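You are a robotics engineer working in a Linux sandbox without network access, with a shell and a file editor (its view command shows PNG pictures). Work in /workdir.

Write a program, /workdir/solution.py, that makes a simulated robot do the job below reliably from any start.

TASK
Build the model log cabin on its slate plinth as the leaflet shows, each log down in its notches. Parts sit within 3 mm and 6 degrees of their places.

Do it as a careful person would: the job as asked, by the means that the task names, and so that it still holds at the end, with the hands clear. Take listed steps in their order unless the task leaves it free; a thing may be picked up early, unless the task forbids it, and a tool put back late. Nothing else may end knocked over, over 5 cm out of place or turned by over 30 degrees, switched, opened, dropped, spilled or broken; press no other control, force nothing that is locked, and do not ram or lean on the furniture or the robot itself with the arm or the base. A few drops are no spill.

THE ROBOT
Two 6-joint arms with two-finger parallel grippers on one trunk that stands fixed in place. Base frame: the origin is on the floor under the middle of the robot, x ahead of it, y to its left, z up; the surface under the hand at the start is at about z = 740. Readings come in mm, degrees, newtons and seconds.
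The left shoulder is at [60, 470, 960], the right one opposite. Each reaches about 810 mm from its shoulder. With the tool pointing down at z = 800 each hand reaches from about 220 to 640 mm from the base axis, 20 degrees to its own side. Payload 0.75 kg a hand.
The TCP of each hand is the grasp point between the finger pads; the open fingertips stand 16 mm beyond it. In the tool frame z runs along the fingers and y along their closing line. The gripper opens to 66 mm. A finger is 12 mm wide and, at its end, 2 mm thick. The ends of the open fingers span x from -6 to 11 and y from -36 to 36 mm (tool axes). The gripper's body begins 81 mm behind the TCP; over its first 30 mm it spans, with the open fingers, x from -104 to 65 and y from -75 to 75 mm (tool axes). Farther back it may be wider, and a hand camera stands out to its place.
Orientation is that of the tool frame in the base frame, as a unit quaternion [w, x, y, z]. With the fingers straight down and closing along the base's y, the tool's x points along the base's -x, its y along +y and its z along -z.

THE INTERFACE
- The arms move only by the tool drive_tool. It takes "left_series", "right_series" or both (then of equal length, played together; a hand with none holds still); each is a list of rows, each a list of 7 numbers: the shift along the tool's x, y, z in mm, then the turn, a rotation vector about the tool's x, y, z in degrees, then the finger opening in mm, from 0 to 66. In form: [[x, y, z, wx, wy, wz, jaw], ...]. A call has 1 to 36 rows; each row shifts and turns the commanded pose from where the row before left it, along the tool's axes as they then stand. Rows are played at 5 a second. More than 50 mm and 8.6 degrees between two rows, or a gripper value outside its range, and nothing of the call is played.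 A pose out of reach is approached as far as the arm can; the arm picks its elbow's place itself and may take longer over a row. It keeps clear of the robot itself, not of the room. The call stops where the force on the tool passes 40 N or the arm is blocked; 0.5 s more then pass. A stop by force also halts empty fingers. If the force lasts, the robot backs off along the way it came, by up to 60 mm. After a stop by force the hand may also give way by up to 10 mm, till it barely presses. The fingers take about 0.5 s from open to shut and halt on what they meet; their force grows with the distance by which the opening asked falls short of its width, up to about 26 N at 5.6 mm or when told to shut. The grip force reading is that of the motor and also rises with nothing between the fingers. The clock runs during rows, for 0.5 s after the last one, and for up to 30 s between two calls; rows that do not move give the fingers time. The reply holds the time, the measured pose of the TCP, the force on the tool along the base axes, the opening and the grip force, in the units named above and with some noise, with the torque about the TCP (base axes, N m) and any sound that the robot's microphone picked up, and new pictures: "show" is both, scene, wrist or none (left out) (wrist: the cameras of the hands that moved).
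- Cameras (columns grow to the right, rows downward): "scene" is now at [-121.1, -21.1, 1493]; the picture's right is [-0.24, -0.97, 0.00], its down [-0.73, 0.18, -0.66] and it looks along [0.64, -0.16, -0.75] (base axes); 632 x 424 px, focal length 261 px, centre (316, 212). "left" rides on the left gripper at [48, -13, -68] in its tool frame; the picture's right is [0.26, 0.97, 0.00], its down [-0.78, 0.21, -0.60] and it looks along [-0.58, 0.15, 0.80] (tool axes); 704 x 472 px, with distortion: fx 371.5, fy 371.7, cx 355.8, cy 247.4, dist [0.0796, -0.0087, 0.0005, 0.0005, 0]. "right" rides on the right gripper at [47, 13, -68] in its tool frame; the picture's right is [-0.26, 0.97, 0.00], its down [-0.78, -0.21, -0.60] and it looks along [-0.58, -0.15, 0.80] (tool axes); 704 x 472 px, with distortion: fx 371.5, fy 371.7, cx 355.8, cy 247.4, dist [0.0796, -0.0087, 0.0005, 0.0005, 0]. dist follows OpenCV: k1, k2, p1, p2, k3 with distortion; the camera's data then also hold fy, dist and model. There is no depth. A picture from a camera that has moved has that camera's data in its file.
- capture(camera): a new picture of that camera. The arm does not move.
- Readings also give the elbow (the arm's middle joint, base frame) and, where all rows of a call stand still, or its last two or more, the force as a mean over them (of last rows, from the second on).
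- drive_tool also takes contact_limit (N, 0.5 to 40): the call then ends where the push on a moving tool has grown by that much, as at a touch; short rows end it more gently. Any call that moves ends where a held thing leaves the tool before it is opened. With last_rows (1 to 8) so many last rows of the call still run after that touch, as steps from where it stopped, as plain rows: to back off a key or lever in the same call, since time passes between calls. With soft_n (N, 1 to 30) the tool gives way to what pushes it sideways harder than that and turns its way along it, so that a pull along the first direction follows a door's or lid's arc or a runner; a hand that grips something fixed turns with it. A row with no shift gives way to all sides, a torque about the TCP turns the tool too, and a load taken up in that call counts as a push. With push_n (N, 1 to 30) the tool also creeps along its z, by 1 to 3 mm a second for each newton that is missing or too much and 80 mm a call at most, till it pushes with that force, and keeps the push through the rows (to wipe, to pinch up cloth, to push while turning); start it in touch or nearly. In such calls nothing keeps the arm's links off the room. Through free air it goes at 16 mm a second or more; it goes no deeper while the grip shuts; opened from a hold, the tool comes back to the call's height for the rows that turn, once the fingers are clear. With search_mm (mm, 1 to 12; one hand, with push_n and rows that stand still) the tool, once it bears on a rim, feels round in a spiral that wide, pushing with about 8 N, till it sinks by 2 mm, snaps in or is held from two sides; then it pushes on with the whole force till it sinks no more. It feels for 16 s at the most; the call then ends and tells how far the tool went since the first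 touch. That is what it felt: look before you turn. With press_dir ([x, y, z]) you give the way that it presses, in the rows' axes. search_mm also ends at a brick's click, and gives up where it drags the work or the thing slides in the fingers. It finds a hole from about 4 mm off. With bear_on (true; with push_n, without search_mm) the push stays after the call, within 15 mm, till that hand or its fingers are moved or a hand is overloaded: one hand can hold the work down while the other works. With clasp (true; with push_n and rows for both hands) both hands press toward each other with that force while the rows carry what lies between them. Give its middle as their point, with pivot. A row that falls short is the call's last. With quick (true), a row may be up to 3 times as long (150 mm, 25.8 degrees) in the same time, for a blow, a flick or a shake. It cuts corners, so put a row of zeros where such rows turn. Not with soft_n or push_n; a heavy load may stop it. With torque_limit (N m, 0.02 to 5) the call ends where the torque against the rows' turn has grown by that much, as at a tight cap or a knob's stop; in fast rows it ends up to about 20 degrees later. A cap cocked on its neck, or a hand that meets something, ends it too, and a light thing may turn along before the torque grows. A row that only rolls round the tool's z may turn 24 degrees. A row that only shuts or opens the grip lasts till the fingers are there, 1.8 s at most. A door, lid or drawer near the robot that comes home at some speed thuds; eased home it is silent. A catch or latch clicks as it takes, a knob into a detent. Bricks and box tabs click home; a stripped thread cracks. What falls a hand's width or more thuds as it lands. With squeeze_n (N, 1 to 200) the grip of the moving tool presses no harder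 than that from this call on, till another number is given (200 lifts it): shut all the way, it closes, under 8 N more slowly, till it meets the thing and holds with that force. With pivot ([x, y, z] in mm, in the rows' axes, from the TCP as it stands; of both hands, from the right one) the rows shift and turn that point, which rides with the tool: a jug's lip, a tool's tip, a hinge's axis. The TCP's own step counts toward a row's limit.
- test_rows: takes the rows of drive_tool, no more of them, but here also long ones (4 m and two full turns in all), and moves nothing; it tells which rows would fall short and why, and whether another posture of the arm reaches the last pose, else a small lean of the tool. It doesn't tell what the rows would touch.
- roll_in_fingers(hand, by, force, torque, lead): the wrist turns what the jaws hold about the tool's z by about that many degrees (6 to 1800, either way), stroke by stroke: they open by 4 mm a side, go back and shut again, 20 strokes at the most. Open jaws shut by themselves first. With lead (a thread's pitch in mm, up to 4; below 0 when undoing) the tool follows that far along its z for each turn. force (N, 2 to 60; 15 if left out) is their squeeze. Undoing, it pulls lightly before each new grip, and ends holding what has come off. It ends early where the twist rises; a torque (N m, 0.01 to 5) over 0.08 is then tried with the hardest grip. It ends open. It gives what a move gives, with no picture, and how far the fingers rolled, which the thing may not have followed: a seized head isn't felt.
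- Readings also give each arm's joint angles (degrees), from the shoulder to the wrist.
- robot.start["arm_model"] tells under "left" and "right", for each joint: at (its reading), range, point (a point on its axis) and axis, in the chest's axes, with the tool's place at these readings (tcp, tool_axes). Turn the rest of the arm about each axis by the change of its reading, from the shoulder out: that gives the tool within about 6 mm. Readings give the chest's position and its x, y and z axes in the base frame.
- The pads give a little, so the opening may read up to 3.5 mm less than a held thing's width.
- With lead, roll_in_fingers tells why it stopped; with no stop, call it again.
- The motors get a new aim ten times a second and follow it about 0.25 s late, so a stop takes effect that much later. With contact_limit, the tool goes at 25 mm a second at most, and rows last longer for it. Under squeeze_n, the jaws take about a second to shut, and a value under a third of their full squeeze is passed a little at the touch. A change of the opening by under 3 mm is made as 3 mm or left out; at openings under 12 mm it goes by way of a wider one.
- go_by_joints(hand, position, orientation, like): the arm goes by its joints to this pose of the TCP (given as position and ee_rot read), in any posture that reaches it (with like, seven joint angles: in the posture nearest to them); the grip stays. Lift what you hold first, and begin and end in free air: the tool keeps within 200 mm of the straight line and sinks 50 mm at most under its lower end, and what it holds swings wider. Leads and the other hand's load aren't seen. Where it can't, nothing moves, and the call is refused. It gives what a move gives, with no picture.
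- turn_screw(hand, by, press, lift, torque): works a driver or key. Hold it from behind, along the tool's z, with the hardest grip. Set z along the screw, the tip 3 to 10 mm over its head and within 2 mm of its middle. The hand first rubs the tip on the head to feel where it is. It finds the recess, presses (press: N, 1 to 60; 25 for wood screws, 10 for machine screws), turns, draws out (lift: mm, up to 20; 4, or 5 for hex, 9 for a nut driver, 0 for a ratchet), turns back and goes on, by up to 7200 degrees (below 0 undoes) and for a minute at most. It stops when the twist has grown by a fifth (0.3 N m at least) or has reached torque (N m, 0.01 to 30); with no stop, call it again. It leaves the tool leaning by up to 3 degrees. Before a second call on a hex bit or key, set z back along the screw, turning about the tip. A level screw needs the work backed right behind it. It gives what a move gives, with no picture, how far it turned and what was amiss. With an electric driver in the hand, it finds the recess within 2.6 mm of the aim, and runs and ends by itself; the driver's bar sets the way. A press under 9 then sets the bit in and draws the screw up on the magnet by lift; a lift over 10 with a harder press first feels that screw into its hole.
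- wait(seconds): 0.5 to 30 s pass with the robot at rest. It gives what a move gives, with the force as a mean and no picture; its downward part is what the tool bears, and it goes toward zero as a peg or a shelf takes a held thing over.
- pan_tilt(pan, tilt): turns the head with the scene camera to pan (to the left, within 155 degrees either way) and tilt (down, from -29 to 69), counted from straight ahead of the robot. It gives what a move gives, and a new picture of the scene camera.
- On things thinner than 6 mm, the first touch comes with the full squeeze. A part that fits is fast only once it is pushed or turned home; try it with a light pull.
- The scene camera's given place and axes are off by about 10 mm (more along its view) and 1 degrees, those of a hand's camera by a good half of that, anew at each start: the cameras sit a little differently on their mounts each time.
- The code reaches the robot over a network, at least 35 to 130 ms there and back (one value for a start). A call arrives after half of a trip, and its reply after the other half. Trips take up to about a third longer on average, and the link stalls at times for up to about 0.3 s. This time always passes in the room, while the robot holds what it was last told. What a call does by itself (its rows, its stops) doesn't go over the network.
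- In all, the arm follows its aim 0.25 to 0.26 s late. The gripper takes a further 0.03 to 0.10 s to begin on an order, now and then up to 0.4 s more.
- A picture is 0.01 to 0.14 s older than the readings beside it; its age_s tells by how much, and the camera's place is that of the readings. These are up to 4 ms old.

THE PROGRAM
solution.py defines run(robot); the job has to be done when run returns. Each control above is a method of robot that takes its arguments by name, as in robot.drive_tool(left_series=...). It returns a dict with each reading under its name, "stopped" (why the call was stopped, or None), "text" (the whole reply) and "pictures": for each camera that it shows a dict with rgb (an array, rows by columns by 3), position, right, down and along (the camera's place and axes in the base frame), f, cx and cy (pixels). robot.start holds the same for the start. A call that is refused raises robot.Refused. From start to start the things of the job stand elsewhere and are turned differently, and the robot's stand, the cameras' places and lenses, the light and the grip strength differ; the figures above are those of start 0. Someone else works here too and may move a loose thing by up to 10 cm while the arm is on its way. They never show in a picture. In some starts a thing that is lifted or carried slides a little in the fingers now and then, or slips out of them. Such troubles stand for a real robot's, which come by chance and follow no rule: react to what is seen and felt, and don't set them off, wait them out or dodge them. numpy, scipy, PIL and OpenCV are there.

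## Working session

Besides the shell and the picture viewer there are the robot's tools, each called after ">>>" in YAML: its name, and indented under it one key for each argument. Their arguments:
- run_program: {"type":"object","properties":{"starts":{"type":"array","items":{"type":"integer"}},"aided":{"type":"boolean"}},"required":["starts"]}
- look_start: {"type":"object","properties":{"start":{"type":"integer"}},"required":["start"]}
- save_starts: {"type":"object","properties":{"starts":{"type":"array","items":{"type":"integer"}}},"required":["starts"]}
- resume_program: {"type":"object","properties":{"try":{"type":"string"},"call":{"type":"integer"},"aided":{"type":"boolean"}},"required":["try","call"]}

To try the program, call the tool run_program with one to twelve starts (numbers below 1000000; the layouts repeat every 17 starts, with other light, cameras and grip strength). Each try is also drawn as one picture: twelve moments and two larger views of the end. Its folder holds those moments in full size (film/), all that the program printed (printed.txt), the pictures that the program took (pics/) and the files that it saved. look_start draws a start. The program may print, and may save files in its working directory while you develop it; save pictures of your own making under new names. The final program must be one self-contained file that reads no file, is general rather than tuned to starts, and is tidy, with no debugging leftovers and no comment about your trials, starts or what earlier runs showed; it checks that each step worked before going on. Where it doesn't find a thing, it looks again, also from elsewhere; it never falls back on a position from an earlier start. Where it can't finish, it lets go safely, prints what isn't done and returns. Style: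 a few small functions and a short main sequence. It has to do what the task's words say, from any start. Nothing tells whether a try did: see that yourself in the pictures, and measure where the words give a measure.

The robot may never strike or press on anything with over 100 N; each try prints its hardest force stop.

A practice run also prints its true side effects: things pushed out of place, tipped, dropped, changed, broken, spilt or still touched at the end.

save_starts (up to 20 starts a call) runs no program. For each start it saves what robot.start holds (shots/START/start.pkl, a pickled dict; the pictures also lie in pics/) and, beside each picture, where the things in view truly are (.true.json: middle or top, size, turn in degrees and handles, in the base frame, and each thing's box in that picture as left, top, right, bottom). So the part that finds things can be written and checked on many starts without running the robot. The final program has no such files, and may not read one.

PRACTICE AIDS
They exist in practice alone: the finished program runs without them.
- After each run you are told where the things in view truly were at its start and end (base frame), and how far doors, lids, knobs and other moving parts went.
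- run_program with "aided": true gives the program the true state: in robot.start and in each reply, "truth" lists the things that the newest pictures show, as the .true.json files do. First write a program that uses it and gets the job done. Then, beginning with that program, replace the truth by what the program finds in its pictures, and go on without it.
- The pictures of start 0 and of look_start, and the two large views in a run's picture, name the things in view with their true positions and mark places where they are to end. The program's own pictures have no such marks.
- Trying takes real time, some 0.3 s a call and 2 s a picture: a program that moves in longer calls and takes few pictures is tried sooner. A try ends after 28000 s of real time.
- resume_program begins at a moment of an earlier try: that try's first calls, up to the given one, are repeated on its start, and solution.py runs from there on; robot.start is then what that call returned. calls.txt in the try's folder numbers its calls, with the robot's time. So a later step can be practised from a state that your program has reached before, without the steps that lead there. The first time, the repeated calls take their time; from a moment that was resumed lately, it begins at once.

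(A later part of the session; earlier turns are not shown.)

```bash
cd /workdir/runs; grep  "STEP\|TROUBLE\|INSPECT\|pass\|gap\|route\|plan\|END" 019_start10/out.txt | cut -c1-170 | tail -110; ls 019_start6/st | wc -l; head -c 600 019_start6/calls.txt; cat 019_start6/printed.txt | head
```

```text
plan left long log [381.91 129.88 758.65] cost 12.1 grip 85 jaw 36 [-48.49  53.03  72.94  -1.35  54.44  38.05] [ 0. -0. -1.]
  gap 36.1 19.7
TROUBLE the fingers missed the long log call 299
INSPECT 2 long log 0.76 0.81 [-1.37 -0.37  0.54  0.03  0.11  0.02] off 1.5 rise 0.7 call 311
  route right 1 leeway -61.1 need -62.1 short -1.0
STEP 3 long log call 347 time 591.3 cpu 113 12:32:10
plan left long log [382.05 129.94 758.65] cost 12.1 grip 85 jaw 36 [-48.53  53.05  72.73  -1.36  54.76  38.15] [ 0. -0. -1.]
  gap 18.9 19.7
pass cost 14.4 grip 4 [ -43.29   53.93  100.44 -125.68   76.48   50.52] [ 55.08  49.47 109.58 145.55  73.76 -66.31] [313.13  -1.11 871.04]
  gap 18.9 19.7
INSPECT 2 long log 0.76 0.81 [-1.36 -0.23  0.69  0.19 -0.03 -0.14] off 1.5 rise 0.8 call 431
INSPECT 3 long log 0.78 0.81 [-0.27  1.04  0.22  0.66  0.08 -0.03] off 1.1 rise 0.4 call 431
STEP 4 short log call 432 time 736.4 cpu 119 12:35:10
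plan right short log [ 444.89 -463.38  758.65] cost 1.1 grip 4 jaw 36 [  4.96  40.24 100.    -3.07  42.35 -87.64] [-0.  0. -1.]
  gap 19.1 19.7
INSPECT 4 short log 0.79 0.80 [-1.14  0.38  0.55 -0.15  0.01  0.22] off 1.3 rise 0.7 call 504
STEP 5 short log call 505 time 824.7 cpu 125 12:37:14
plan right short log [ 498.09 -464.81  758.65] cost 1.1 grip 5 jaw 36 [  4.26  47.07  86.19  -3.07  49.34 -87.93] [ 0. -0. -1.]
plan right short log [ 507.05 -463.93  756.51] cost 0.9 grip 5 jaw 36 [  3.81  47.44  86.04  -1.54  46.79 -88.52] [ 0.04  0.02 -1.  ]
  gap 36.3 19.7
TROUBLE the fingers missed the short log call 532
INSPECT 4 short log 0.78 0.80 [-1.07  0.34  0.65 -0.12  0.17  0.17] off 1.3 rise 0.8 call 544
  route right 1 leeway -49.0 need -50.0 short -1.0
STEP 5 short log call 579 time 969.3 cpu 155 12:39:55
plan right short log [ 507.51 -464.43  758.65] cost 1.1 grip 5 jaw 36 [  4.13  48.42  83.51  -3.07  50.77 -86.63] [ 0. -0. -1.]
  gap 19.1 19.7
INSPECT 4 short log 0.79 0.81 [-1.23  0.34  0.44  0.02  0.01  0.32] off 1.3 rise 0.5 call 674
INSPECT 5 short log 0.77 0.81 [-1.7  -0.39  0.62  0.11  0.14  0.43] off 1.9 rise 0.8 call 674
STEP 6 long log call 675 time 1100.5 cpu 161 12:42:44
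plan left long log [433.97 131.16 758.65] cost 12.1 grip 85 jaw 36 [-44.09  59.27  60.33  -1.46  60.96  42.65] [ 0.  0. -1.]
  gap 19.1 19.7
pass cost 14.2 grip 7 [ -36.69   55.2   103.39 -133.67   80.35  -57.77] [40.6  60.38 63.32 87.07 65.08 97.76] [370.9   43.32 868.2 ]
  gap 19.1 19.7
INSPECT 6 long log 0.77 0.80 [-1.69  0.18  1.04  0.18  0.08  0.01] off 2.0 rise 1.2 call 764
STEP 7 long log call 765 time 1228.7 cpu 166 12:45:37
plan left long log [486.4  132.2  758.65] cost 12.1 grip 45 jaw 36 [-34.08  57.86  63.31  -1.47  59.46  52.6 ] [ 0. -0. -1.]
  gap 18.9 19.7
left_finger_gap: 0.0
right_finger_gap: 66.0
TROUBLE the left hand lost its part call 790
INSPECT 6 long log 0.77 0.80 [-1.83  0.21  1.    0.26  0.01  0.02] off 2.1 rise 1.1 call 812
  route right 2 leeway -24.4 need -41.2 short -16.8
STEP 7 long log call 848 time 1381.3 cpu 192 12:48:18
plan left long log [485.71 137.94 758.65] cost 12.1 grip 45 jaw 36 [-33.66  57.38  64.35  -1.35  58.98  52.85] [ 0. -0. -1.]
  gap 19.1 19.7
pass cost 14.2 grip 4 [ -44.51   50.44  115.74 -141.53   80.78  117.14] [ 48.01  57.84  86.63 121.82  70.08  77.14] [300.75  44.15 864.14]
  gap 19.1 19.7
INSPECT 6 long log 0.77 0.78 [-1.86 -0.06  0.81 -0.86 -0.15 -0.08] off 2.0 rise 1.2 call 971
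INSPECT 7 long log 0.79 0.78 [-0.61  0.41  0.39  0.63 -0.08 -0.01] off 0.8 rise 0.6 call 971
STEP 8 short log call 972 time 1555.7 cpu 199 12:51:42
plan right short log [ 556.18 -465.14  758.65] cost 1.1 grip 5 jaw 36 [  3.64  55.7   68.76  -3.05  58.16 -88.51] [-0. -0. -1.]
  gap 19.1 19.7
INSPECT 8 short log 0.79 0.79 [-1.03  0.56  0.63 -0.27 -0.01  0.8 ] off 1.3 rise 0.9 call 1041
STEP 9 short log call 1042 time 1637.7 cpu 203 12:53:25
plan right short log [ 609.05 -466.94  758.65] cost 1.4 grip 4 jaw 36 [ 2.48 65.72 48.56 -3.05 68.34 90.6 ] [-0. -0. -1.]
  gap 19.1 19.7
INSPECT 8 short log 0.78 0.78 [-1.12 -0.8   0.12 -0.02  0.47 -0.02] off 1.4 rise 0.2 call 1141
INSPECT 9 short log 0.79 0.78 [-1.73  0.22  0.22  0.04  0.03  0.08] off 1.8 rise 0.3 call 1141
STEP 10 long log call 1142 time 1745.0 cpu 208 12:55:55
plan left long log [526.54 162.83 758.65] cost 12.1 grip 45 jaw 36 [-28.97  61.52  56.08  -1.31  63.13  58.11] [ 0. -0. -1.]
  gap 18.9 19.7
pass cost 14.3 grip 7 [ -37.07   57.68   99.42 -120.92   83.01  104.18] [ 44.11  53.66  84.91 108.53  59.03  91.44] [335.13  33.15 859.17]
  gap 19.1 19.7
INSPECT 10 long log 0.76 0.77 [-1.43  0.06  0.4  -0.31  0.14 -0.17] off 1.5 rise 0.7 call 1240
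STEP 11 long log call 1241 time 1875.8 cpu 213 12:58:33
plan left long log [589.37 134.86 758.65] cost 14.2 grip 49 jaw 36 [-18.99  69.27  45.41 -34.63  59.71  83.81] [ 0.01 -0.5  -0.87]
  gap 19.1 19.7
pass cost 14.2 grip 5 [ -47.74   53.83   93.65 -127.5    67.87  -47.59] [ 41.93  39.99 109.77 105.22  52.63  50.85] [313.45 -43.   878.16]
  gap 19.1 19.7
INSPECT 10 long log 0.79 0.80 [-1.72  0.05  0.35 -1.06  0.09 -0.22] off 1.8 rise 0.7 call 1334
INSPECT 11 long log 0.80 0.80 [-0.73  0.25  0.01  0.39  0.11  0.26] off 0.8 rise 0.2 call 1334
STEP 12 door call 1335 time 2002.3 cpu 217 13:01:10
plan right door [432.71 -44.22 749.3 ] cost 5.6 grip 16 jaw 49 [ 45.09  58.03  58.6   15.44  53.31 120.53] [-0.    0.34 -0.94]
  gap 32.9 33.4
  route right 2 leeway 3.6 need 2.6 short -1.0
INSPECT 12 door 0.74 0.78 [ 0.16 -0.93  0.8   0.09  0.03 -0.16] off 1.3 rise 0.8 call 1413
STEP 13 gable call 1414 time 2098.2 cpu 221 13:03:27
plan right gable [ 342.92 -612.29  749.3 ] cost 0.9 grip 5 jaw 35 [-23.41  29.7  117.73  -3.02  35.19  64.8 ] [ 0.  0. -1.]
plan right gable [ 348.12 -609.38  749.3 ] cost 2.0 grip 5 jaw 26 [-22.54  30.11 116.94  -3.02  35.57  66.41] [-0. -0. -1.]
  gap 17.9 19.3
INSPECT 13 gable 0.81 0.79 [-0.24 -0.08  0.21  0.04  0.07  0.15] off 0.3 rise 0.3 call 1516
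STEP 14 gable call 1517 time 2214.3 cpu 227 13:06:07
plan right gable [ 394.18 -614.19  749.3 ] cost 0.9 grip 5 jaw 35 [-20.37  35.35 106.77  -3.02  40.5   67.16] [-0. -0. -1.]
plan right gable [ 399.27 -612.66  749.3 ] cost 0.9 grip 5 jaw 35 [-19.86  35.86 105.78  -3.02  40.99  68.43] [ 0. -0. -1.]
  gap 17.9 19.3
INSPECT 13 gable 0.77 0.79 [-0.2  -0.19  0.01  0.3   0.08  0.06] off 0.4 rise 0.4 call 1593
INSPECT 14 gable 0.79 0.79 [ 0.15 -0.33  0.16  0.18  0.03 -0.07] off 0.5 rise 0.4 call 1593
STEP 15 long log call 1594 time 2307.4 cpu 230 13:07:51
plan right long log [489.88  -2.24 758.65] cost 12.4 grip 47 jaw 27 [52.64 70.12 41.07 -9.45 55.4  46.04] [ 0.24  0.16 -0.96]
  gap 19.1 19.7
INSPECT 15 long log 0.75 0.78 [-0.42  0.86  0.26  0.08  0.11  0.27] off 1.0 rise 0.4 call 1691
STEP 16 roof call 1692 time 2415.4 cpu 235 13:10:39
plan right roof [ 574.85 -646.86  745.38] cost 1.1 grip 7 jaw 27 [-19.17  50.3   71.28   5.84  46.92 -18.38] [ 0.27  0.02 -0.96]
  gap 11.3 11.4
INSPECT 16 roof 0.76 0.81 [0.52 1.06 0.06 0.09 0.15 0.2 ] off 1.2 rise 0.4 call 1758
STEP 17 chimney call 1759 time 2499.1 cpu 238 13:12:16
plan right chimney [382.63   7.87 749.3 ] cost 1.7 grip 17 jaw 42 [ 65.39  60.07  58.15 -36.14  51.13  71.07] [ 0.49  0.08 -0.87]
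  gap 24.8 26.0
INSPECT 17 chimney 0.79 0.81 [0.07 0.18 0.38 0.15 0.16 0.16] off 0.4 rise 0.5 call 1852
STEP 18 flagpole call 1853 time 2602.5 cpu 241 13:14:24
plan right flagpole [578.04 -37.59 749.3 ] cost 3.0 grip 7 jaw 24 [ 44.37  64.35  50.92 -28.96  25.27  30.76] [ 0.61  0.35 -0.71]
  route right 2 leeway 7.6 need 6.6 short -1.0
plan right flagpole [585.7  -35.54 749.3 ] cost 3.1 grip 7 jaw 24 [ 43.97  65.92  47.78 -26.78  26.54  28.19] [ 0.61  0.35 -0.71]
plan right flagpole [583.56 -36.31 751.18] cost 2.9 grip 25 jaw 24 [ 44.38  60.36  51.55 -28.58  26.85  29.77] [ 0.63  0.36 -0.68]
  gap 4.4 8.2
INSPECT 18 flagpole 0.75 0.81 [ 0.28  0.23  0.68  0.28  0.02 -0.58] off 0.7 rise 0.7 call 1942
INSPECT 17 chimney 0.79 0.81 [-0.    0.17  0.35  0.22  0.15  0.2 ] off 0.4 rise 0.4 call 1949
INSPECT 18 flagpole 0.75 0.79 [ 0.38  0.16  0.75  0.24 -0.06 -0.99] off 0.8 rise 0.8 call 1955
INSPECT 12 door 0.64 0.79 [ 0.11 -1.24  0.8  -0.14  0.24  0.12] off 1.4 rise 0.9 call 1962
END [] call 1968
159
1 1.4 s drive_tool
2 2.2 s go_by_joints
3 2.3 s capture
4 4.8 s drive_tool
5 5.7 s go_by_joints
6 5.8 s capture
7 9.9 s drive_tool
8 10.0 s capture
9 13.3 s drive_tool
10 13.4 s capture
11 16.5 s drive_tool
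12 16.6 s capture
13 20.4 s drive_tool
14 20.5 s capture
15 22.8 s drive_tool
16 22.9 s capture
17 30.2 s drive_tool
18 33.8 s drive_tool
19 33.9 s capture
20 36.9 s drive_tool
21 37.0 s capture
22 39.9 s drive_tool
23 40.0 s capture
24 45.8 s drive_tool
25 45.9 s capture
26 51.5 s drive_tool
27 51.6 s capture
28 55.4 s drive_tool
29 55.5 s capture
30 59.4 s drive_tool
31 59.5 s capture
32 Not in place: long log, long log, door, gable, gable, long log, roof, chimney, flagpole
```

```bash
cd /workdir/runs; n=$(grep -n "call 299" 019_start10/out.txt | head -1 | cut -d: -f1); sed -n "$((n-26)),$((n))p" 019_start10/out.txt | cut -c1-170; echo; n=$(grep -n "call 532" 019_start10/out.txt | head -1 | cut -d: -f1); sed -n "$((n-24)),$((n))p" 019_start10/out.txt | cut -c1-170
```

```text
STEP 3 long log call 274 time 446.4 cpu 77 12:29:17
plan left long log [381.91 129.88 758.65] cost 12.1 grip 85 jaw 36 [-48.49  53.03  72.94  -1.35  54.44  38.05] [ 0. -0. -1.]
  sides long log [0.81 0.81 0.7  0.81] [-5.27 -4.69 -4.52 -4.66] [ 1.    0.64 -0.03 -0.72] 0
  seen 0.81 [ 0.8   0.56 -0.    0.    0.   -0.08] call 277
    slack [-0.  1.  0.] [ 0.05  0.04 -1.59  0.04  0.46  0.34] [379.22  92.8  828.66]
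    slack [-0.  1.  0.] [ 0.05  0.08 -1.62  0.05  0.6   0.33] [379.02  92.91 826.67]
    creep 13.7 -> 24.5 owed 0.0 [ 2.89 -1.16  0.   -0.25 -0.32 -0.05]
    creep 8.6 -> 15.7 owed 0.0 [ 1.48  0.42  0.   -0.24 -0.33  0.13]
    creep 8.0 -> 7.7 owed 0.0 [ 0.05  1.12  0.   -0.17 -0.09  0.23]
    creep 7.7 -> 0.4 owed 0.5 [-0.15  1.77  0.   -0.32 -0.1   0.24]
    creep 0.4 -> 0.4 owed 0.9 [-0.64  1.8  -0.   -0.16 -0.09  0.16]
    creep 0.4 -> -0.6 owed 0.3 [-1.58 -0.17 -0.   -0.65  0.05  0.32]
    creep 6.8 -> 16.2 owed 3.6 [-1.57 -0.4  -0.   -0.73 -0.03  0.33]
    creep 5.7 -> 11.5 owed 4.5 [-2.27  2.51 -0.    0.    0.23  0.18]
    creep 4.0 -> 7.9 owed 4.9 [-0.94  1.3  -0.    0.09  0.14  0.02]
    creep 3.0 -> 5.0 owed 5.1 [-0.44  0.67 -0.   -0.07  0.14  0.03]
  gap 36.1 19.7
    slack [ 0. -1. -0.] [ 0.23 -1.42 -0.17 -0.14 -0.18 -0.17] [383.77  90.27 771.92]
    slack [ 0. -1. -0.] [ 0.28 -1.66 -0.15 -0.13 -0.34 -0.04] [383.18  90.17 772.22]
    slack [ 0. -1. -0.] [ 0.28 -1.92 -0.15 -0.13 -0.34 -0.04] [383.18  90.17 772.22]
    slack [ 0. -1. -0.] [ 0.26 -2.19 -0.01 -0.25 -0.59  0.02] [383.58  90.56 772.72]
    slack [ 0. -1. -0.] [ 0.24 -2.   -0.21 -0.04 -0.25  0.03] [384.17  89.25 775.72]
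    creep 3.0 -> 2.8 owed 0.0 [-0.63  0.76 -0.    0.16  0.17 -0.26]
    creep 2.8 -> -0.4 owed 0.0 [-1.16  1.21 -0.    0.31  0.34 -0.26]
    creep 30.0 -> 23.4 owed 3.7 [ 1.79 -2.17  0.01 -0.26 -0.06 -0.15]
    creep 23.4 -> 0.2 owed 4.0 [-0.09  0.04 -0.   -0.28 -0.2  -0.2 ]
TROUBLE the fingers missed the long log call 299

  seen 0.80 [ 8.96  0.87 -2.14  1.21 -2.27 -0.94] call 508
plan right short log [ 507.05 -463.93  756.51] cost 0.9 grip 5 jaw 36 [  3.81  47.44  86.04  -1.54  46.79 -88.52] [ 0.04  0.02 -1.  ]
  sides short log [0.8  0.75 0.66 0.79] [-4.75 -3.98 -3.82 -3.93] [ 1.    0.71 -0.14 -0.62] 0
  seen 0.80 [ 0.3   0.55 -0.53  0.33  0.15 -0.03] call 512
    slack [0. 1. 0.] [ 0.25 -0.18 -1.02  0.04 -0.13 -0.15] [ 500.39 -464.34  827.05]
    creep 14.8 -> 27.2 owed 0.0 [ 1.75  1.75  0.11  0.05 -0.2   0.1 ]
    creep 9.5 -> 20.0 owed 2.3 [-1.84  1.35 -0.03 -0.07  0.46 -0.09]
    creep 8.0 -> 13.4 owed 3.8 [-1.71 -0.   -0.06 -0.12  0.38 -0.14]
    creep 8.0 -> 5.1 owed 3.4 [-2.98 -0.11 -0.11 -0.16  0.62 -0.09]
    creep 5.1 -> -0.4 owed 3.1 [-0.69  0.55 -0.01 -0.07  0.06 -0.07]
    creep 6.9 -> 13.3 owed 0.6 [-0.37  0.42 -0.   -0.04  0.05 -0.04]
    creep 4.7 -> 8.6 owed 0.5 [ 0.01 -1.11 -0.03 -0.03  0.05 -0.01]
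    creep 3.0 -> 6.0 owed 0.9 [ 0.5  -1.1  -0.01 -0.01  0.05  0.  ]
    creep 3.0 -> 5.6 owed 3.5 [ 0.11 -1.08 -0.02 -0.02  0.04  0.08]
    creep 3.0 -> 5.5 owed 6.4 [-0.01 -1.05 -0.03 -0.01  0.2   0.09]
  gap 36.3 19.7
    slack [-0. -1.  0.] [ 0.42 -1.37 -0.76 -0.51 -0.28  0.55] [ 507.04 -459.43  770.61]
    slack [-0. -1.  0.] [ 0.43 -1.31 -0.79 -0.26 -0.1   0.48] [ 508.6  -460.05  773.06]
    creep 3.0 -> 3.9 owed 0.0 [-3.03  0.17 -0.12  0.15  0.81 -0.09]
    creep 3.0 -> 1.1 owed 0.2 [ 0.72  0.18  0.03  0.11 -0.17 -0.05]
    creep 1.1 -> 1.1 owed 1.3 [ 1.12 -0.13  0.04  0.03 -0.25  0.11]
    creep 1.1 -> 0.8 owed 2.1 [ 1.64 -0.17  0.06  0.02 -0.41  0.1 ]
    creep 30.0 -> 20.8 owed 0.0 [ 0.   -1.05 -0.03  0.13 -0.18 -0.14]
    creep 20.8 -> 2.7 owed 2.7 [ 0.36 -1.68 -0.03  0.04 -0.5  -0.27]
TROUBLE the fingers missed the short log call 532
```

```bash
cd /workdir/runs; n=$(grep -n "call 1034" 019_start6/out.txt | head -1 | cut -d: -f1); sed -n "$((n-2)),$((n+95))p" 019_start6/out.txt | cut -c1-190
```

```text
  watch [ 74.81  -0.53 129.61 -58.07  32.57 121.55] [-116.74 -179.2   -50.46]
  cabin 0.76 [-0.2   1.02 -0.28  0.01 -0.14  0.09] [-0.96 -0.47 -0.51  0.17 -0.32 -0.02]
  hold 0.69 0.69 [-1.47  0.15  0.86  0.26  0.15 -0.18] call 1034
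  aim: vs nominal [-1.44  0.15  0.35  0.26  0.05 -0.18] seat [ 0.29 -0.36 -0.    0.   -0.    0.04] part [ 2.5   5.05 32.71  0.62 -1.06 -0.45] rise 34.3
    slack [0. 0. 1.] [ 0.21 -0.37 -0.64 -0.11 -0.03 -0.44] [ 347.06 -116.46  855.62]
    slack [0. 0. 1.] [ 0.22 -0.46 -0.48 -0.09 -0.1  -0.41] [ 345.73 -114.76  851.76]
    creep 4.0 -> 4.2 owed 0.0 [ 3.95 -3.51  0.   -1.27 -0.76 -0.31]
    creep 3.0 -> 0.5 owed 0.0 [ 0.97 -1.84  0.   -0.51 -0.25  0.04]
    creep 0.5 -> 0.7 owed 0.7 [-0.64 -0.11  0.    0.08  0.13 -0.07]
    sink 1.4 -> 12.0 owed 1.3 caught 0 [-1.16  0.31  0.    0.16  0.21 -0.1 ] [0. 0.] [0.8, -1.8, 1.8]
    sink 1.4 -> 11.3 owed 2.0 caught 0 [-1.16  0.21  0.    0.16  0.17 -0.25] [0. 0.] [1.7, -2.5, 1.7]
    sink 0.8 -> 9.9 owed 1.4 caught 0 [-0.71  0.21  0.    0.16  0.05 -0.05] [0. 0.] [-2.3, 1.6, 1.1]
    sink 1.4 -> 10.0 owed 2.9 caught 0 [-0.83  0.53  0.    0.24  0.13 -0.08] [0. 0.] [1.2, -1.7, 1.3]
    sink 0.1 -> 10.0 owed 3.0 caught 1 [-0.83  0.53  0.    0.24  0.13 -0.08] [0. 0.] [1.2, -1.9, 1.7]
    sink 0.1 -> 6.2 owed 0.0 caught 2 [ 0.36 -0.92  0.   -0.02 -0.12 -0.09] [0. 0.] [-1.2, 2.5, 1.8]
  SUNK 6.2 caught 2 [ 0.36 -0.92  0.   -0.02 -0.12 -0.09]
  cabin 0.76 [ 0.09  1.11 -0.35  0.1  -0.14 -0.01] [-0.93 -0.29 -0.16  0.15 -0.25 -0.07]
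  hold 0.69 0.69 [ 0.01  0.01 -0.14  0.1   0.01 -0.14] call 1047
  aim: vs nominal [-1.43  0.15  0.21  0.36  0.06 -0.32] seat [ 0.34 -0.21 -0.    0.    0.    0.  ] part [ 1.38 -0.02  6.15  0.29 -0.11  0.1 ] rise 6.4
    slack [-0. -1. -0.] [ 0.25 -1.3  -1.03 -0.18  0.11  0.19] [ 351.49 -120.9   835.57]
    slack [-0. -1. -0.] [ 0.25 -1.66 -0.87 -0.17 -0.19  0.17] [ 350.99 -120.6   835.09]
    slack [-0. -1. -0.] [ 0.22 -1.85 -0.9   0.01  0.07 -0.24] [ 351.5  -121.41  836.17]
    slack [-0. -1. -0.] [ 0.21 -2.11 -0.91  0.03 -0.03 -0.24] [ 351.29 -121.11  835.98]
    slack [-0. -1. -0.] [ 0.19 -2.36 -0.94  0.03  0.09 -0.28] [ 351.69 -121.21  836.07]
    slack [-0. -1. -0.] [ 0.22 -2.45 -0.92 -0.2  -0.2   0.02] [ 351.5  -120.7   837.57]
    creep 3.0 -> -0.9 owed 0.0 [0.86 0.76 0.   0.36 0.08 0.31]
    creep 18.0 -> 13.7 owed 2.6 [0.48 0.02 0.   0.18 0.11 0.41]
    creep 13.7 -> -0.9 owed 1.8 [-0.4   0.61  0.    0.16 -0.01 -0.05]
  cabin 0.76 [-0.31  1.12  1.25 -0.16 -0.36  0.01] [-0.96 -0.37 -0.35  0.18 -0.29 -0.06]
  hold 0.63 0.63 [ 0.19  0.16  0.45 -0.02  0.19 -0.27] call 1058
  aim: vs nominal [-1.25  0.32  0.66  0.34  0.25 -0.59] seat [ 0.31 -0.25 -0.    0.    0.    0.  ] part [ 0.46 -0.68 44.5   0.17  0.11  0.41] rise 44.7
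    slack [0. 0. 1.] [ 0.2  -1.96 -1.04  0.14  0.26 -0.3 ] [ 350.41 -117.27  864.78]
    creep 9.0 -> 27.0 owed 10.2 [-0.23 -0.91  0.    0.11  0.06 -0.15]
    sink 1.4 -> 38.2 owed 1.2 caught 0 [-0.76 -0.06  0.    0.36  0.12 -0.25] [0. 0.] [2.8, -5.6, 0.5]
    sink 1.4 -> 36.5 owed 0.9 caught 0 [-0.66 -0.14  0.    0.44  0.19 -0.28] [0. 0.] [4.1, -7.0, 1.2]
    sink 1.4 -> 36.4 owed 2.2 caught 0 [-0.66 -0.14  0.    0.44  0.19 -0.28] [0. 0.] [0.3, -0.4, 0.9]
    sink 0.6 -> 36.5 owed 2.9 caught 0 [-0.89  0.08  0.    0.52  0.27 -0.3 ] [0. 0.] [0.6, -0.8, 0.6]
    sink 0.1 -> 36.7 owed 3.2 caught 1 [-1.11  0.4   0.    0.62  0.33 -0.4 ] [0. 0.] [2.4, -4.6, 0.5]
    sink 0.1 -> 33.6 owed 0.2 caught 2 [ 0.48 -0.65  0.    0.38  0.24  0.21] [0. 0.] [2.9, -6.5, 0.6]
  SUNK 33.6 caught 2 [ 0.48 -0.65  0.    0.38  0.24  0.21]
  cabin 0.74 [-0.38  0.92 -0.4  -0.01 -0.17  0.09] [-1.21 -0.57 -0.5   0.22 -0.35 -0.06]
  hold 0.71 0.71 [-0.07 -0.12 -0.39  0.12 -0.09  0.03] call 1068
  aim: vs nominal [-1.31  0.19  0.26  0.46  0.15 -0.56] seat [ 0.42 -0.27 -0.    0.    0.    0.  ] part [ 1.08  0.67 32.12  0.02  0.32 -0.22] rise 32.6
    slack [-0. -1. -1.] [ 0.14 -1.37 -0.69 -0.24 -0.13 -0.09] [ 352.76 -121.69  864.5 ]
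    slack [-0. -1. -0.] [ 0.13 -1.54 -1.05 -0.33  0.02  0.04] [ 352.74 -120.78  863.3 ]
    slack [-0. -1. -0.] [ 0.18 -1.78 -1.08 -0.06  0.15 -0.21] [ 351.85 -121.69  863.8 ]
    slack [-0. -1. -0.] [ 0.11 -2.22 -0.62  0.08 -0.12 -0.34] [ 352.46 -122.19  864.51]
    slack [-0. -1. -0.] [ 0.17 -2.24 -1.09 -0.19  0.1  -0.16] [ 352.25 -121.28  864.1 ]
    creep 3.0 -> 2.5 owed 2.5 [ 0.94 -0.66  0.   -0.34 -0.29  0.17]
    creep 2.5 -> 0.9 owed 3.4 [ 1.23 -0.76  0.   -0.33 -0.24  0.33]
    creep 18.0 -> 12.7 owed 0.0 [-0.84  1.19  0.   -0.01  0.01  0.02]
    creep 12.7 -> 0.2 owed 0.2 [-0.7   1.21  0.    0.06 -0.11 -0.1 ]
TROUBLE the long log does not go in call 1078
STEP 10 long log call 1084 time 1510.9 cpu 154 12:52:19
  watch [ 84.54  -7.82 129.14 -50.29  43.76 119.16] [-139.78 -219.91  -69.97]
  cabin 0.75 [-0.25  1.17 -0.16  0.06 -0.15  0.07] [-1.28  0.01 -0.55  0.06 -0.34  0.  ]
  hold 0.70 0.70 [ 1.63 -0.06  3.65  0.25 -0.5  -0.06] call 1088
  aim: vs nominal [ 0.32  0.13  3.92  0.71 -0.34 -0.61] seat [ 0.44 -0.35 -0.    0.    0.    0.  ] part [ 2.69  2.16 34.03  0.23 -0.3  -0.14] rise 34.5
    slack [0. 0. 1.] [ 0.13 -1.1  -0.35 -0.19  0.08 -0.07] [ 350.95 -119.56  865.  ]
    creep 7.3 -> 16.1 owed 2.7 [ 2.28 -1.85  0.   -0.11 -0.18  0.29]
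    creep 5.7 -> 9.9 owed 2.1 [ 1.16 -0.71  0.    0.05 -0.06  0.08]
    creep 3.5 -> 6.1 owed 1.7 [ 1.43 -0.55  0.   -0.13 -0.24  0.04]
    creep 3.0 -> 1.4 owed 0.0 [ 1.28 -1.13  0.   -0.39 -0.34 -0.01]
    creep 1.4 -> 1.0 owed 1.0 [-0.4  -0.26  0.   -0.13  0.23 -0.09]
    sink 1.4 -> 11.3 owed 0.3 caught 0 [-0.59 -0.46  0.   -0.13  0.23 -0.09] [0. 0.] [-4.4, 7.8, 0.2]
    sink 1.4 -> 10.3 owed 0.7 caught 0 [-1.11  0.16  0.   -0.05  0.27 -0.27] [0. 0.] [-3.6, 6.5, 2.0]
    sink 1.4 -> 9.8 owed 1.6 caught 0 [-1.41  0.46  0.   -0.05  0.27 -0.27] [0. 0.] [-3.6, 5.6, 1.6]
    sink 1.2 -> 8.8 owed 1.8 caught 0 [-0.01  1.12  0.    0.12 -0.07 -0.26] [0. 0.] [-1.8, 5.5, 2.3]
    sink 1.0 -> 9.1 owed 3.0 caught 0 [-0.32  1.48  0.    0.3  -0.05 -0.19] [0. 0.] [0.0, 0.2, 1.9]
    sink 0.1 -> 9.0 owed 3.0 caught 1 [-0.42  1.48  0.    0.3  -0.05 -0.19] [0. 0.] [1.0, 0.9, 1.7]
    sink 0.1 -> 5.6 owed 0.0 caught 2 [ 0.01 -0.23  0.   -0.05 -0.05 -0.19] [0. 0.] [2.3, -3.6, 1.1]
  SUNK 5.6 caught 2 [ 0.01 -0.23  0.   -0.05 -0.05 -0.19]
  cabin 0.76 [-0.19  1.06 -0.64  0.11 -0.11  0.04] [-1.02  0.37 -0.42  0.02 -0.27 -0.05]
  hold 0.66 0.66 [-0.67 -0.07  0.3   0.32  0.21 -0.09] call 1103
  aim: vs nominal [-0.35  0.06  4.22  1.03 -0.14 -0.7 ] seat [ 0.47 -0.21 -0.    0.    0.    0.  ] part [-0.18 -0.16  5.16  0.42 -0.3   0.08] rise 5.7
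    slack [-0. -1. -0.] [ 0.18 -1.33 -0.45 -0.26 -0.08  0.55] [ 353.03 -120.86  838.1 ]
    slack [-0. -1. -0.] [ 0.16 -1.7  -0.25 -0.4  -0.32  0.58] [ 353.22 -120.56  837.71]
    slack [-0. -1. -0.] [ 0.16 -1.85 -0.52 -0.32 -0.19  0.32] [ 352.92 -120.16  837.41]
    creep 3.0 -> 5.5 owed 1.4 [ 0.74 -1.2   0.   -0.59 -0.15  0.39]
    creep 3.0 -> 4.0 owed 2.9 [ 0.44 -1.3   0.   -0.56 -0.13  0.47]
    creep 3.0 -> 1.7 owed 3.6 [ 0.94 -0.58  0.   -0.49 -0.25  0.33]
    creep 1.7 -> 1.0 owed 4.6 [-0.12 -0.27  0.   -0.41 -0.01  0.27]
    creep 18.0 -> 17.6 owed 4.6 [-0.16  0.32  0.   -0.42 -0.25  0.01]
    creep 17.6 -> 1.7 owed 6.3 [-0.31 -0.01  0.   -0.61 -0.42 -0.01]
  cabin 0.75 [-0.57  1.05 -0.55 -0.03 -0.31  0.1 ] [-1.17 -0.25 -0.63  0.1  -0.32  0.03]
  hold 0.71 0.71 [ 0.38 -0.02 -0.34  0.07 -0.07 -0.16] call 1114
  aim: vs nominal [ 0.04  0.04  3.88  1.1  -0.2  -0.86] seat [ 0.38 -0.28 -0.    0.    0.    0.  ] part [ 0.31 -0.46 39.83  0.8  -0.69  0.25] rise 40.9
    slack [0. 0. 1.] [ 0.13 -2.18 -0.69 -0.11  0.27 -0.21] [ 352.49 -119.55  870.31]
    creep 9.1 -> 20.5 owed 3.7 [ 0.26 -1.34  0.   -0.82 -0.68 -0.28]
    creep 7.2 -> 17.5 owed 7.9 [-0.35 -0.52  0.   -0.4  -0.27 -0.32]
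    creep 6.1 -> 14.2 owed 10.7 [-0.19  0.19  0.   -0.03  0.    0.1 ]
    sink 1.4 -> 24.6 owed 0.4 caught 0 [ 0.01  0.19  0.   -0.03  0.    0.1 ] [0. 0.] [4.3, -7.3, 0.0]
    sink 1.4 -> 23.2 owed 0.3 caught 0 [ 0.12  0.09  0.   -0.03  0.    0.1 ] [0. 0.] [3.6, -6.4, 0.5]
    sink 1.4 -> 22.2 owed 0.7 caught 0 [ 0.33 -0.41  0.   -0.03  0.    0.1 ] [0. 0.] [-1.9, 2.4, 0.7]
    sink 1.4 -> 22.2 owed 2.1 caught 0 [ 0.33 -0.41  0.   -0.03  0.    0.1 ] [0. 0.] [-0.8, 2.1, -0.3]
    sink 0.7 -> 22.3 owed 2.9 caught 0 [ 0.13 -0.06  0.    0.15  0.02  0.18] [0. 0.] [-0.3, 0.9, 0.4]
    sink 0.1 -> 22.4 owed 3.1 caught 1 [ 0.03  0.03  0.    0.12 -0.04 -0.06] [0. 0.] [-1.1, 2.4, 0.5]
    sink 0.1 -> 22.4 owed 3.2 caught 2 [ 0.03  0.03  0.    0.12 -0.04 -0.06] [0. 0.] [-2.2, 2.5, 0.9]
```

```bash
cd /workdir/runs; for d in 018_* 019_*; do echo $d; grep -v "creep\|explain\|slack\|sink\|sides\|survey\|route" $d/out.txt | grep -A2 "^pass" | grep -v "^--" | paste - - - | sed 's/  */ /g' | cut -c1-230; done
```

```text
018_start1
018_start2
018_start4
018_start5
019_start10
pass cost 14.4 grip 4 [ -43.29 53.93 100.44 -125.68 76.48 50.52] [ 55.08 49.47 109.58 145.55 73.76 -66.31] [313.13 -1.11 871.04]	 hold 0.61 0.61 [ 0.91 -2.34 0.25 -0.38 -0.77 -0.29] call 375	 gap 18.9 19.7
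pass cost 14.2 grip 7 [ -36.69 55.2 103.39 -133.67 80.35 -57.77] [40.6 60.38 63.32 87.07 65.08 97.76] [370.9 43.32 868.2 ]	 hold 0.68 0.68 [ 1.22 2.38 0.87 -0.7 -2.49 0.46] call 702	 gap 19.1 19.7
pass cost 14.2 grip 4 [ -44.51 50.44 115.74 -141.53 80.78 117.14] [ 48.01 57.84 86.63 121.82 70.08 77.14] [300.75 44.15 864.14]	 hold 0.65 0.65 [-3.55 -2.81 -0.2 0.31 1.04 -0.54] call 876	 gap 19.1 19.7
pass cost 14.3 grip 7 [ -37.07 57.68 99.42 -120.92 83.01 104.18] [ 44.11 53.66 84.91 108.53 59.03 91.44] [335.13 33.15 859.17]	 hold 0.61 0.61 [-1.9 -3.35 -0.36 0.5 0.92 0.43] call 1172	 gap 19.1 19.7
pass cost 14.2 grip 5 [ -47.74 53.83 93.65 -127.5 67.87 -47.59] [ 41.93 39.99 109.77 105.22 52.63 50.85] [313.45 -43. 878.16]	 hold 0.71 0.71 [ 1.28 1.18 -1.78 0.48 0.17 0.33] call 1268	 gap 19.1 19.7
019_start13
pass cost 15.0 grip 4 [ -41.39 53.61 97.21 -112.2 79.83 -49.83] [ 52.05 41.03 110.46 155.36 59.24 41.03] [306.74 35.58 886.66]	 hold 0.60 0.60 [ 0.61 1.1 2.27 0.09 -1.79 0.39] call 590	 gap 19.1 19.7
019_start3
019_start6
pass cost 15.1 grip 4 [ -39.8 47.68 115.3 -128.2 82.53 47.53] [ 57.79 46.27 99.95 140.54 58.17 -40.89] [304.47 75.36 892.7 ]	 hold 0.44 0.45 [ -2.3 0.44 -19.05 -0.5 14.47 -0.37] call 323	 gap 14.4 19.7
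pass cost 14.7 grip 7 [ -38.7 46.41 104.42 -109.25 66.25 -65.16] [ 47.92 50.13 97.47 132.87 64.55 58.91] [317.1 53.14 870.81]	 hold 0.49 0.52 [ -4.28 -0.6 -19.23 0.12 9.69 0.36] call 361	 gap 14.4 19.7
pass cost 14.9 grip 4 [ -31.6 50.66 96.44 -120.01 70.63 48.34] [ 43.44 57.58 79.62 120.25 64.95 -41.03] [419.28 67.47 900.25]	 hold 0.50 0.51 [-0.51 0.39 7.54 -0.31 -8.87 -0.23] call 396	 gap 18.8 19.7
pass cost 15.3 grip 7 [-76.52 49.06 93.08 122.13 59.5 83.58] [ 32.73 62.02 63.59 77.07 102.56 0.7 ] [339.52 -23.91 901.98]	 hold 0.56 0.56 [-0.63 1.02 2.24 -1.05 -2.27 -0.17] call 772	 gap 18.8 19.7
019_start7
pass cost 14.6 grip 4 [ -40.16 49.12 110.58 -120.41 77.75 -67.67] [ 48.99 52.07 94.03 139.61 64.55 74.54] [312.18 67.07 877.31]	 hold 0.68 0.68 [ 1.1 -1.17 0.26 -0.31 -0.58 -0.3 ] call 229	 gap 18.9 19.7
pass cost 15.0 grip 4 [ -58.34 50.67 85.45 -141.47 39.79 -82.49] [ 25.31 53.4 98.78 110.36 93.43 87. ] [339.14 -88.69 899.89]	 hold 0.59 0.59 [ 0.09 -0.78 2.28 -0.23 -0.94 -0.36] call 331	 gap 18.9 19.7
pass cost 15.0 grip 4 [ -38.29 58.49 94.62 -125.12 85.39 100.7 ] [ 44.8 48.68 95.25 124.42 55.05 -89.76] [378.86 42.07 894.78]	 hold 0.51 0.51 [ 2.82 0.23 -1.24 -0.15 1.28 -0.24] call 567	 gap 18.9 19.7
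pass cost 14.6 grip 5 [ -39.12 55.33 107.78 -130.84 89.05 -63.43] [ 44.22 52.61 77.85 111.92 53.65 -80.65] [348.02 73.26 884.93]	 hold 0.61 0.61 [-0.54 -0.91 -0.09 0.19 0.44 -0.03] call 673	 gap 18.9 19.7
pass cost 14.5 grip 5 [ -42. 62.94 105.62 -141.98 99.51 118.5 ] [ 43.29 57.14 66.36 92.42 54.79 -62.2 ] [355.05 74.84 870.11]	 hold 0.61 0.61 [ 0.14 1.47 0.58 -0.05 -0.72 0.05] call 1149	 gap 18.9 19.7
pass cost 15.1 grip 5 [ -36.84 54.55 94.93 -120.6 73.13 126.75] [ 38.79 54.92 80.66 119.63 64.44 -111.68] [394.26 42.5 883.63]	 hold 0.60 0.60 [ 0.72 1.49 2.78 0.08 1.51 -0.59] call 1255	 gap 18.9 19.7
019_start8
```

```bash
cd /workdir/runs; for d in 018_* 019_*; do echo $d; grep "SUNK\|TROUBLE" $d/out.txt | awk '{ if ($1=="SUNK") printf "%s/%s ", $2,$4; else printf "\n   %s\n", $0 }'; echo; done; cat ../dev/t25.py; cat ../dev/t24.py; cat ../dev/fake.py
```

```text
018_start1
1.3/3 1.5/0 
018_start2
0.2/0 0.2/0 -0.2/0 -0.1/0 0.0/0 0.1/0 0.3/1 1.4/1 1.0/7 2.0/0 
018_start4
0.5/0 0.3/0 0.1/0 -0.5/0 -0.5/0 0.1/0 2.5/2 1.7/0 
   TROUBLE the plinth is not where it was call 667

   TROUBLE the plinth is not where it was call 677

018_start5
1.9/0 1.6/0 
019_start10
1.5/2 1.1/2 0.6/1 
   TROUBLE the fingers missed the long log call 299
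0.8/0 0.9/0 
   TROUBLE the fingers missed the short log call 532
3.9/2 0.7/0 1.4/2 
   TROUBLE the left hand lost its part call 790
8.4/2 1.7/2 0.4/0 7.9/2 0.4/0 1.0/0 0.5/0 2.2/6 6.3/2 0.9/0 -0.1/1 1.3/2 0.4/0 0.7/0 2.4/22 3.6/5 
019_start13
-0.1/0 0.4/0 5.7/2 -0.2/0 0.5/0 -0.0/0 -0.0/0 0.4/0 0.2/0 -0.1/0 
   TROUBLE there is no way to grip the short log call 776

   TROUBLE there is no way to grip the short log call 884

   TROUBLE there is no way to grip the short log call 992

   TROUBLE there is no way to grip the short log call 1100

   TROUBLE there is no way to grip the short log call 1208

019_start3
0.1/0 0.7/0 -0.5/0 0.2/0 0.0/0 0.1/0 0.1/0 0.6/0 9.8/2 -0.0/0 
   TROUBLE there is no way to grip the short log call 783

   TROUBLE there is no way to grip the short log call 891

   TROUBLE there is no way to grip the short log call 999

   TROUBLE there is no way to grip the short log call 1107

   TROUBLE there is no way to grip the short log call 1215

019_start6
3.3/2 0.6/0 0.2/0 0.8/0 
   TROUBLE the fingers missed the long log call 351

   TROUBLE the fingers missed the long log call 386
0.3/0 0.5/0 0.2/0 1.5/2 
   TROUBLE the fingers missed the long log call 696
0.8/0 6.3/2 0.1/0 0.0/0 6.2/2 33.6/2 
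   TROUBLE the long log does not go in call 1078
5.6/2 22.4/2 
   TROUBLE the long log does not go in call 1139

019_start7
0.2/0 0.7/0 0.7/1 0.4/0 2.2/2 5.2/2 0.1/0 0.4/2 1.0/1 
   TROUBLE there is no way to grip the short log call 866

   TROUBLE there is no way to grip the short log call 973
0.2/0 -0.4/0 0.4/0 -0.2/0 -0.4/0 
   TROUBLE there is no way to grip the gable call 1525

   TROUBLE there is no way to grip the gable call 1638

   TROUBLE there is no way to grip the gable call 1751

019_start8
7.3/2 0.4/0 0.6/0 0.3/0 4.8/2 0.7/0 0.1/0 0.3/0 0.1/0 -0.3/0 -0.0/0 
   TROUBLE there is no way to grip the short log call 797

   TROUBLE there is no way to grip the short log call 905

   TROUBLE there is no way to grip the short log call 1013

   TROUBLE there is no way to grip the short log call 1121

   TROUBLE there is no way to grip the short log call 1229

import sys;sys.path.insert(0,'/workdir/dev')
from off import *
# overlay of the state on pictures: run calls first cols scale
def views(run,calls,first=0):
    out={}
    f=open(f'/workdir/runs/{run}/rec.pkl','rb')
    for i in range(first,max(calls)+1):
        n,k,r=pickle.load(f)
        if i in calls and n=='capture':
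            b=restore(f'/workdir/runs/{run}/st/{i}.pkl',None);a=b.arms[k['camera']=='left'];p=r['pictures'][a.name];p['rgb']=cv2.imdecode(p['rgb'],1)
            out[i]=b,View(p,a,b.other(a)),r
    return out
if __name__=='__main__':
    run=sys.argv[1];V=views(run,eval(sys.argv[2]),int(sys.argv[3]))
    grid([draw(v,b.things) for b,v,r in V.values()],int(sys.argv[4]),scale=float(sys.argv[5]),labels=list(V))
import sys;sys.path.insert(0,'/workdir/dev')
from off import *
# smoke test with a kinematic robot and stale pictures
run='016_start0'
R=[r for i,(n,k,r) in zip(range(70),records(run))];pic={h:[r['pictures'][h] for r in R if h in r.get('pictures',{})][-1] for h in('left','right')}
class F:
    Refused=KeyError;start=R[0]
    def __init__(s): s.r=dict(R[0],stopped=None,text='')
    def drive_tool(s,**k):
        for a in b.arms:
            h=a.name
            for row in k.get(h+'_series',[]):
                assert norm(row[:3])<=50 and norm(row[3:6])<=8.6,row
                s.T[h]=s.T[h]@pose(row[:3],rot(row[3:6]));s.r[h+'_finger_gap']=max(row[6],W[0])
            T=a.fk(a.ik(s.T[h])+SAG);s.r[h+'_position']=T[:3,3];s.r[h+'_ee_rot']=np.roll(Rotation.from_matrix(T[:3,:3]).as_quat(),1)
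        Rec.last=s.r;Rec.n+=1
        return dict(s.r)
    def go_by_joints(s,**k): return s.r
    def test_rows(s,**k): return {}
    def capture(s,camera): return dict(pictures=pic)
os.chdir('/tmp');f=F();b=restore(f'/workdir/runs/{run}/bench_866.pkl',f);f.T={a.name:a.fk(a.aim) for a in b.arms};W=[0]
for s,p in b.built.items(): p.T=b.seat(s)
S.fit=lambda views,things,*a:{t:.7 for t in things}
S.mottle=lambda l,v,t:np.arange(4.)
g=S.grasp
def grasp(arm,part,grip,tool,T): W[0]=part.kind.widths[grip];g(arm,part,grip,tool,T)
S.grasp=grasp
S.P=lambda *a:None if a[0].startswith('  ') and 'watch' not in a[0] else print(*a)
S.inspect=lambda b,s,f=0:setattr(b.built[s],"T",b.seat(s))
S.assemble(b)
p=b.built.pop(17);p.T=pose((300,0,749.3));put_down(b,pick(b,[p],p.T));print(p.T)
import sys,pickle,json,os;sys.path.insert(0,'/workdir')
import solution as S,numpy as np
class Fake:
    Refused=KeyError
    def __init__(s,n):
        s.start=pickle.load(open(f'/workdir/shots/{n}/start.pkl','rb'));s.start['truth']=json.load(open(f'/workdir/shots/{n}/pics/000_scene.true.json'))['things']
        s.r=dict(s.start);s.T={h:S.pose(s.r[h+'_position'],S.Rotation.from_quat(np.roll(s.r[h+'_ee_rot'],-1)).as_matrix()) for h in('left','right')}
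    def drive_tool(s,**k):
        for h in s.T:
            for row in k.get(h+'_series',[]):
                assert np.linalg.norm(row[:3])<=50 and np.linalg.norm(row[3:6])<=8.6,row
                s.T[h]=s.T[h]@S.pose(row[:3],S.rot(row[3:6]));s.r[h+'_finger_gap']=row[6]
            s.r[h+'_position']=s.T[h][:3,3];s.r[h+'_ee_rot']=np.roll(S.Rotation.from_matrix(s.T[h][:3,:3]).as_quat(),1)
        return dict(s.r)
    def capture(s,camera): return dict(s.r)
if __name__=='__main__':
    os.chdir('/tmp');S.run(Fake(int(sys.argv[1])));print(open('out.txt').read())
```

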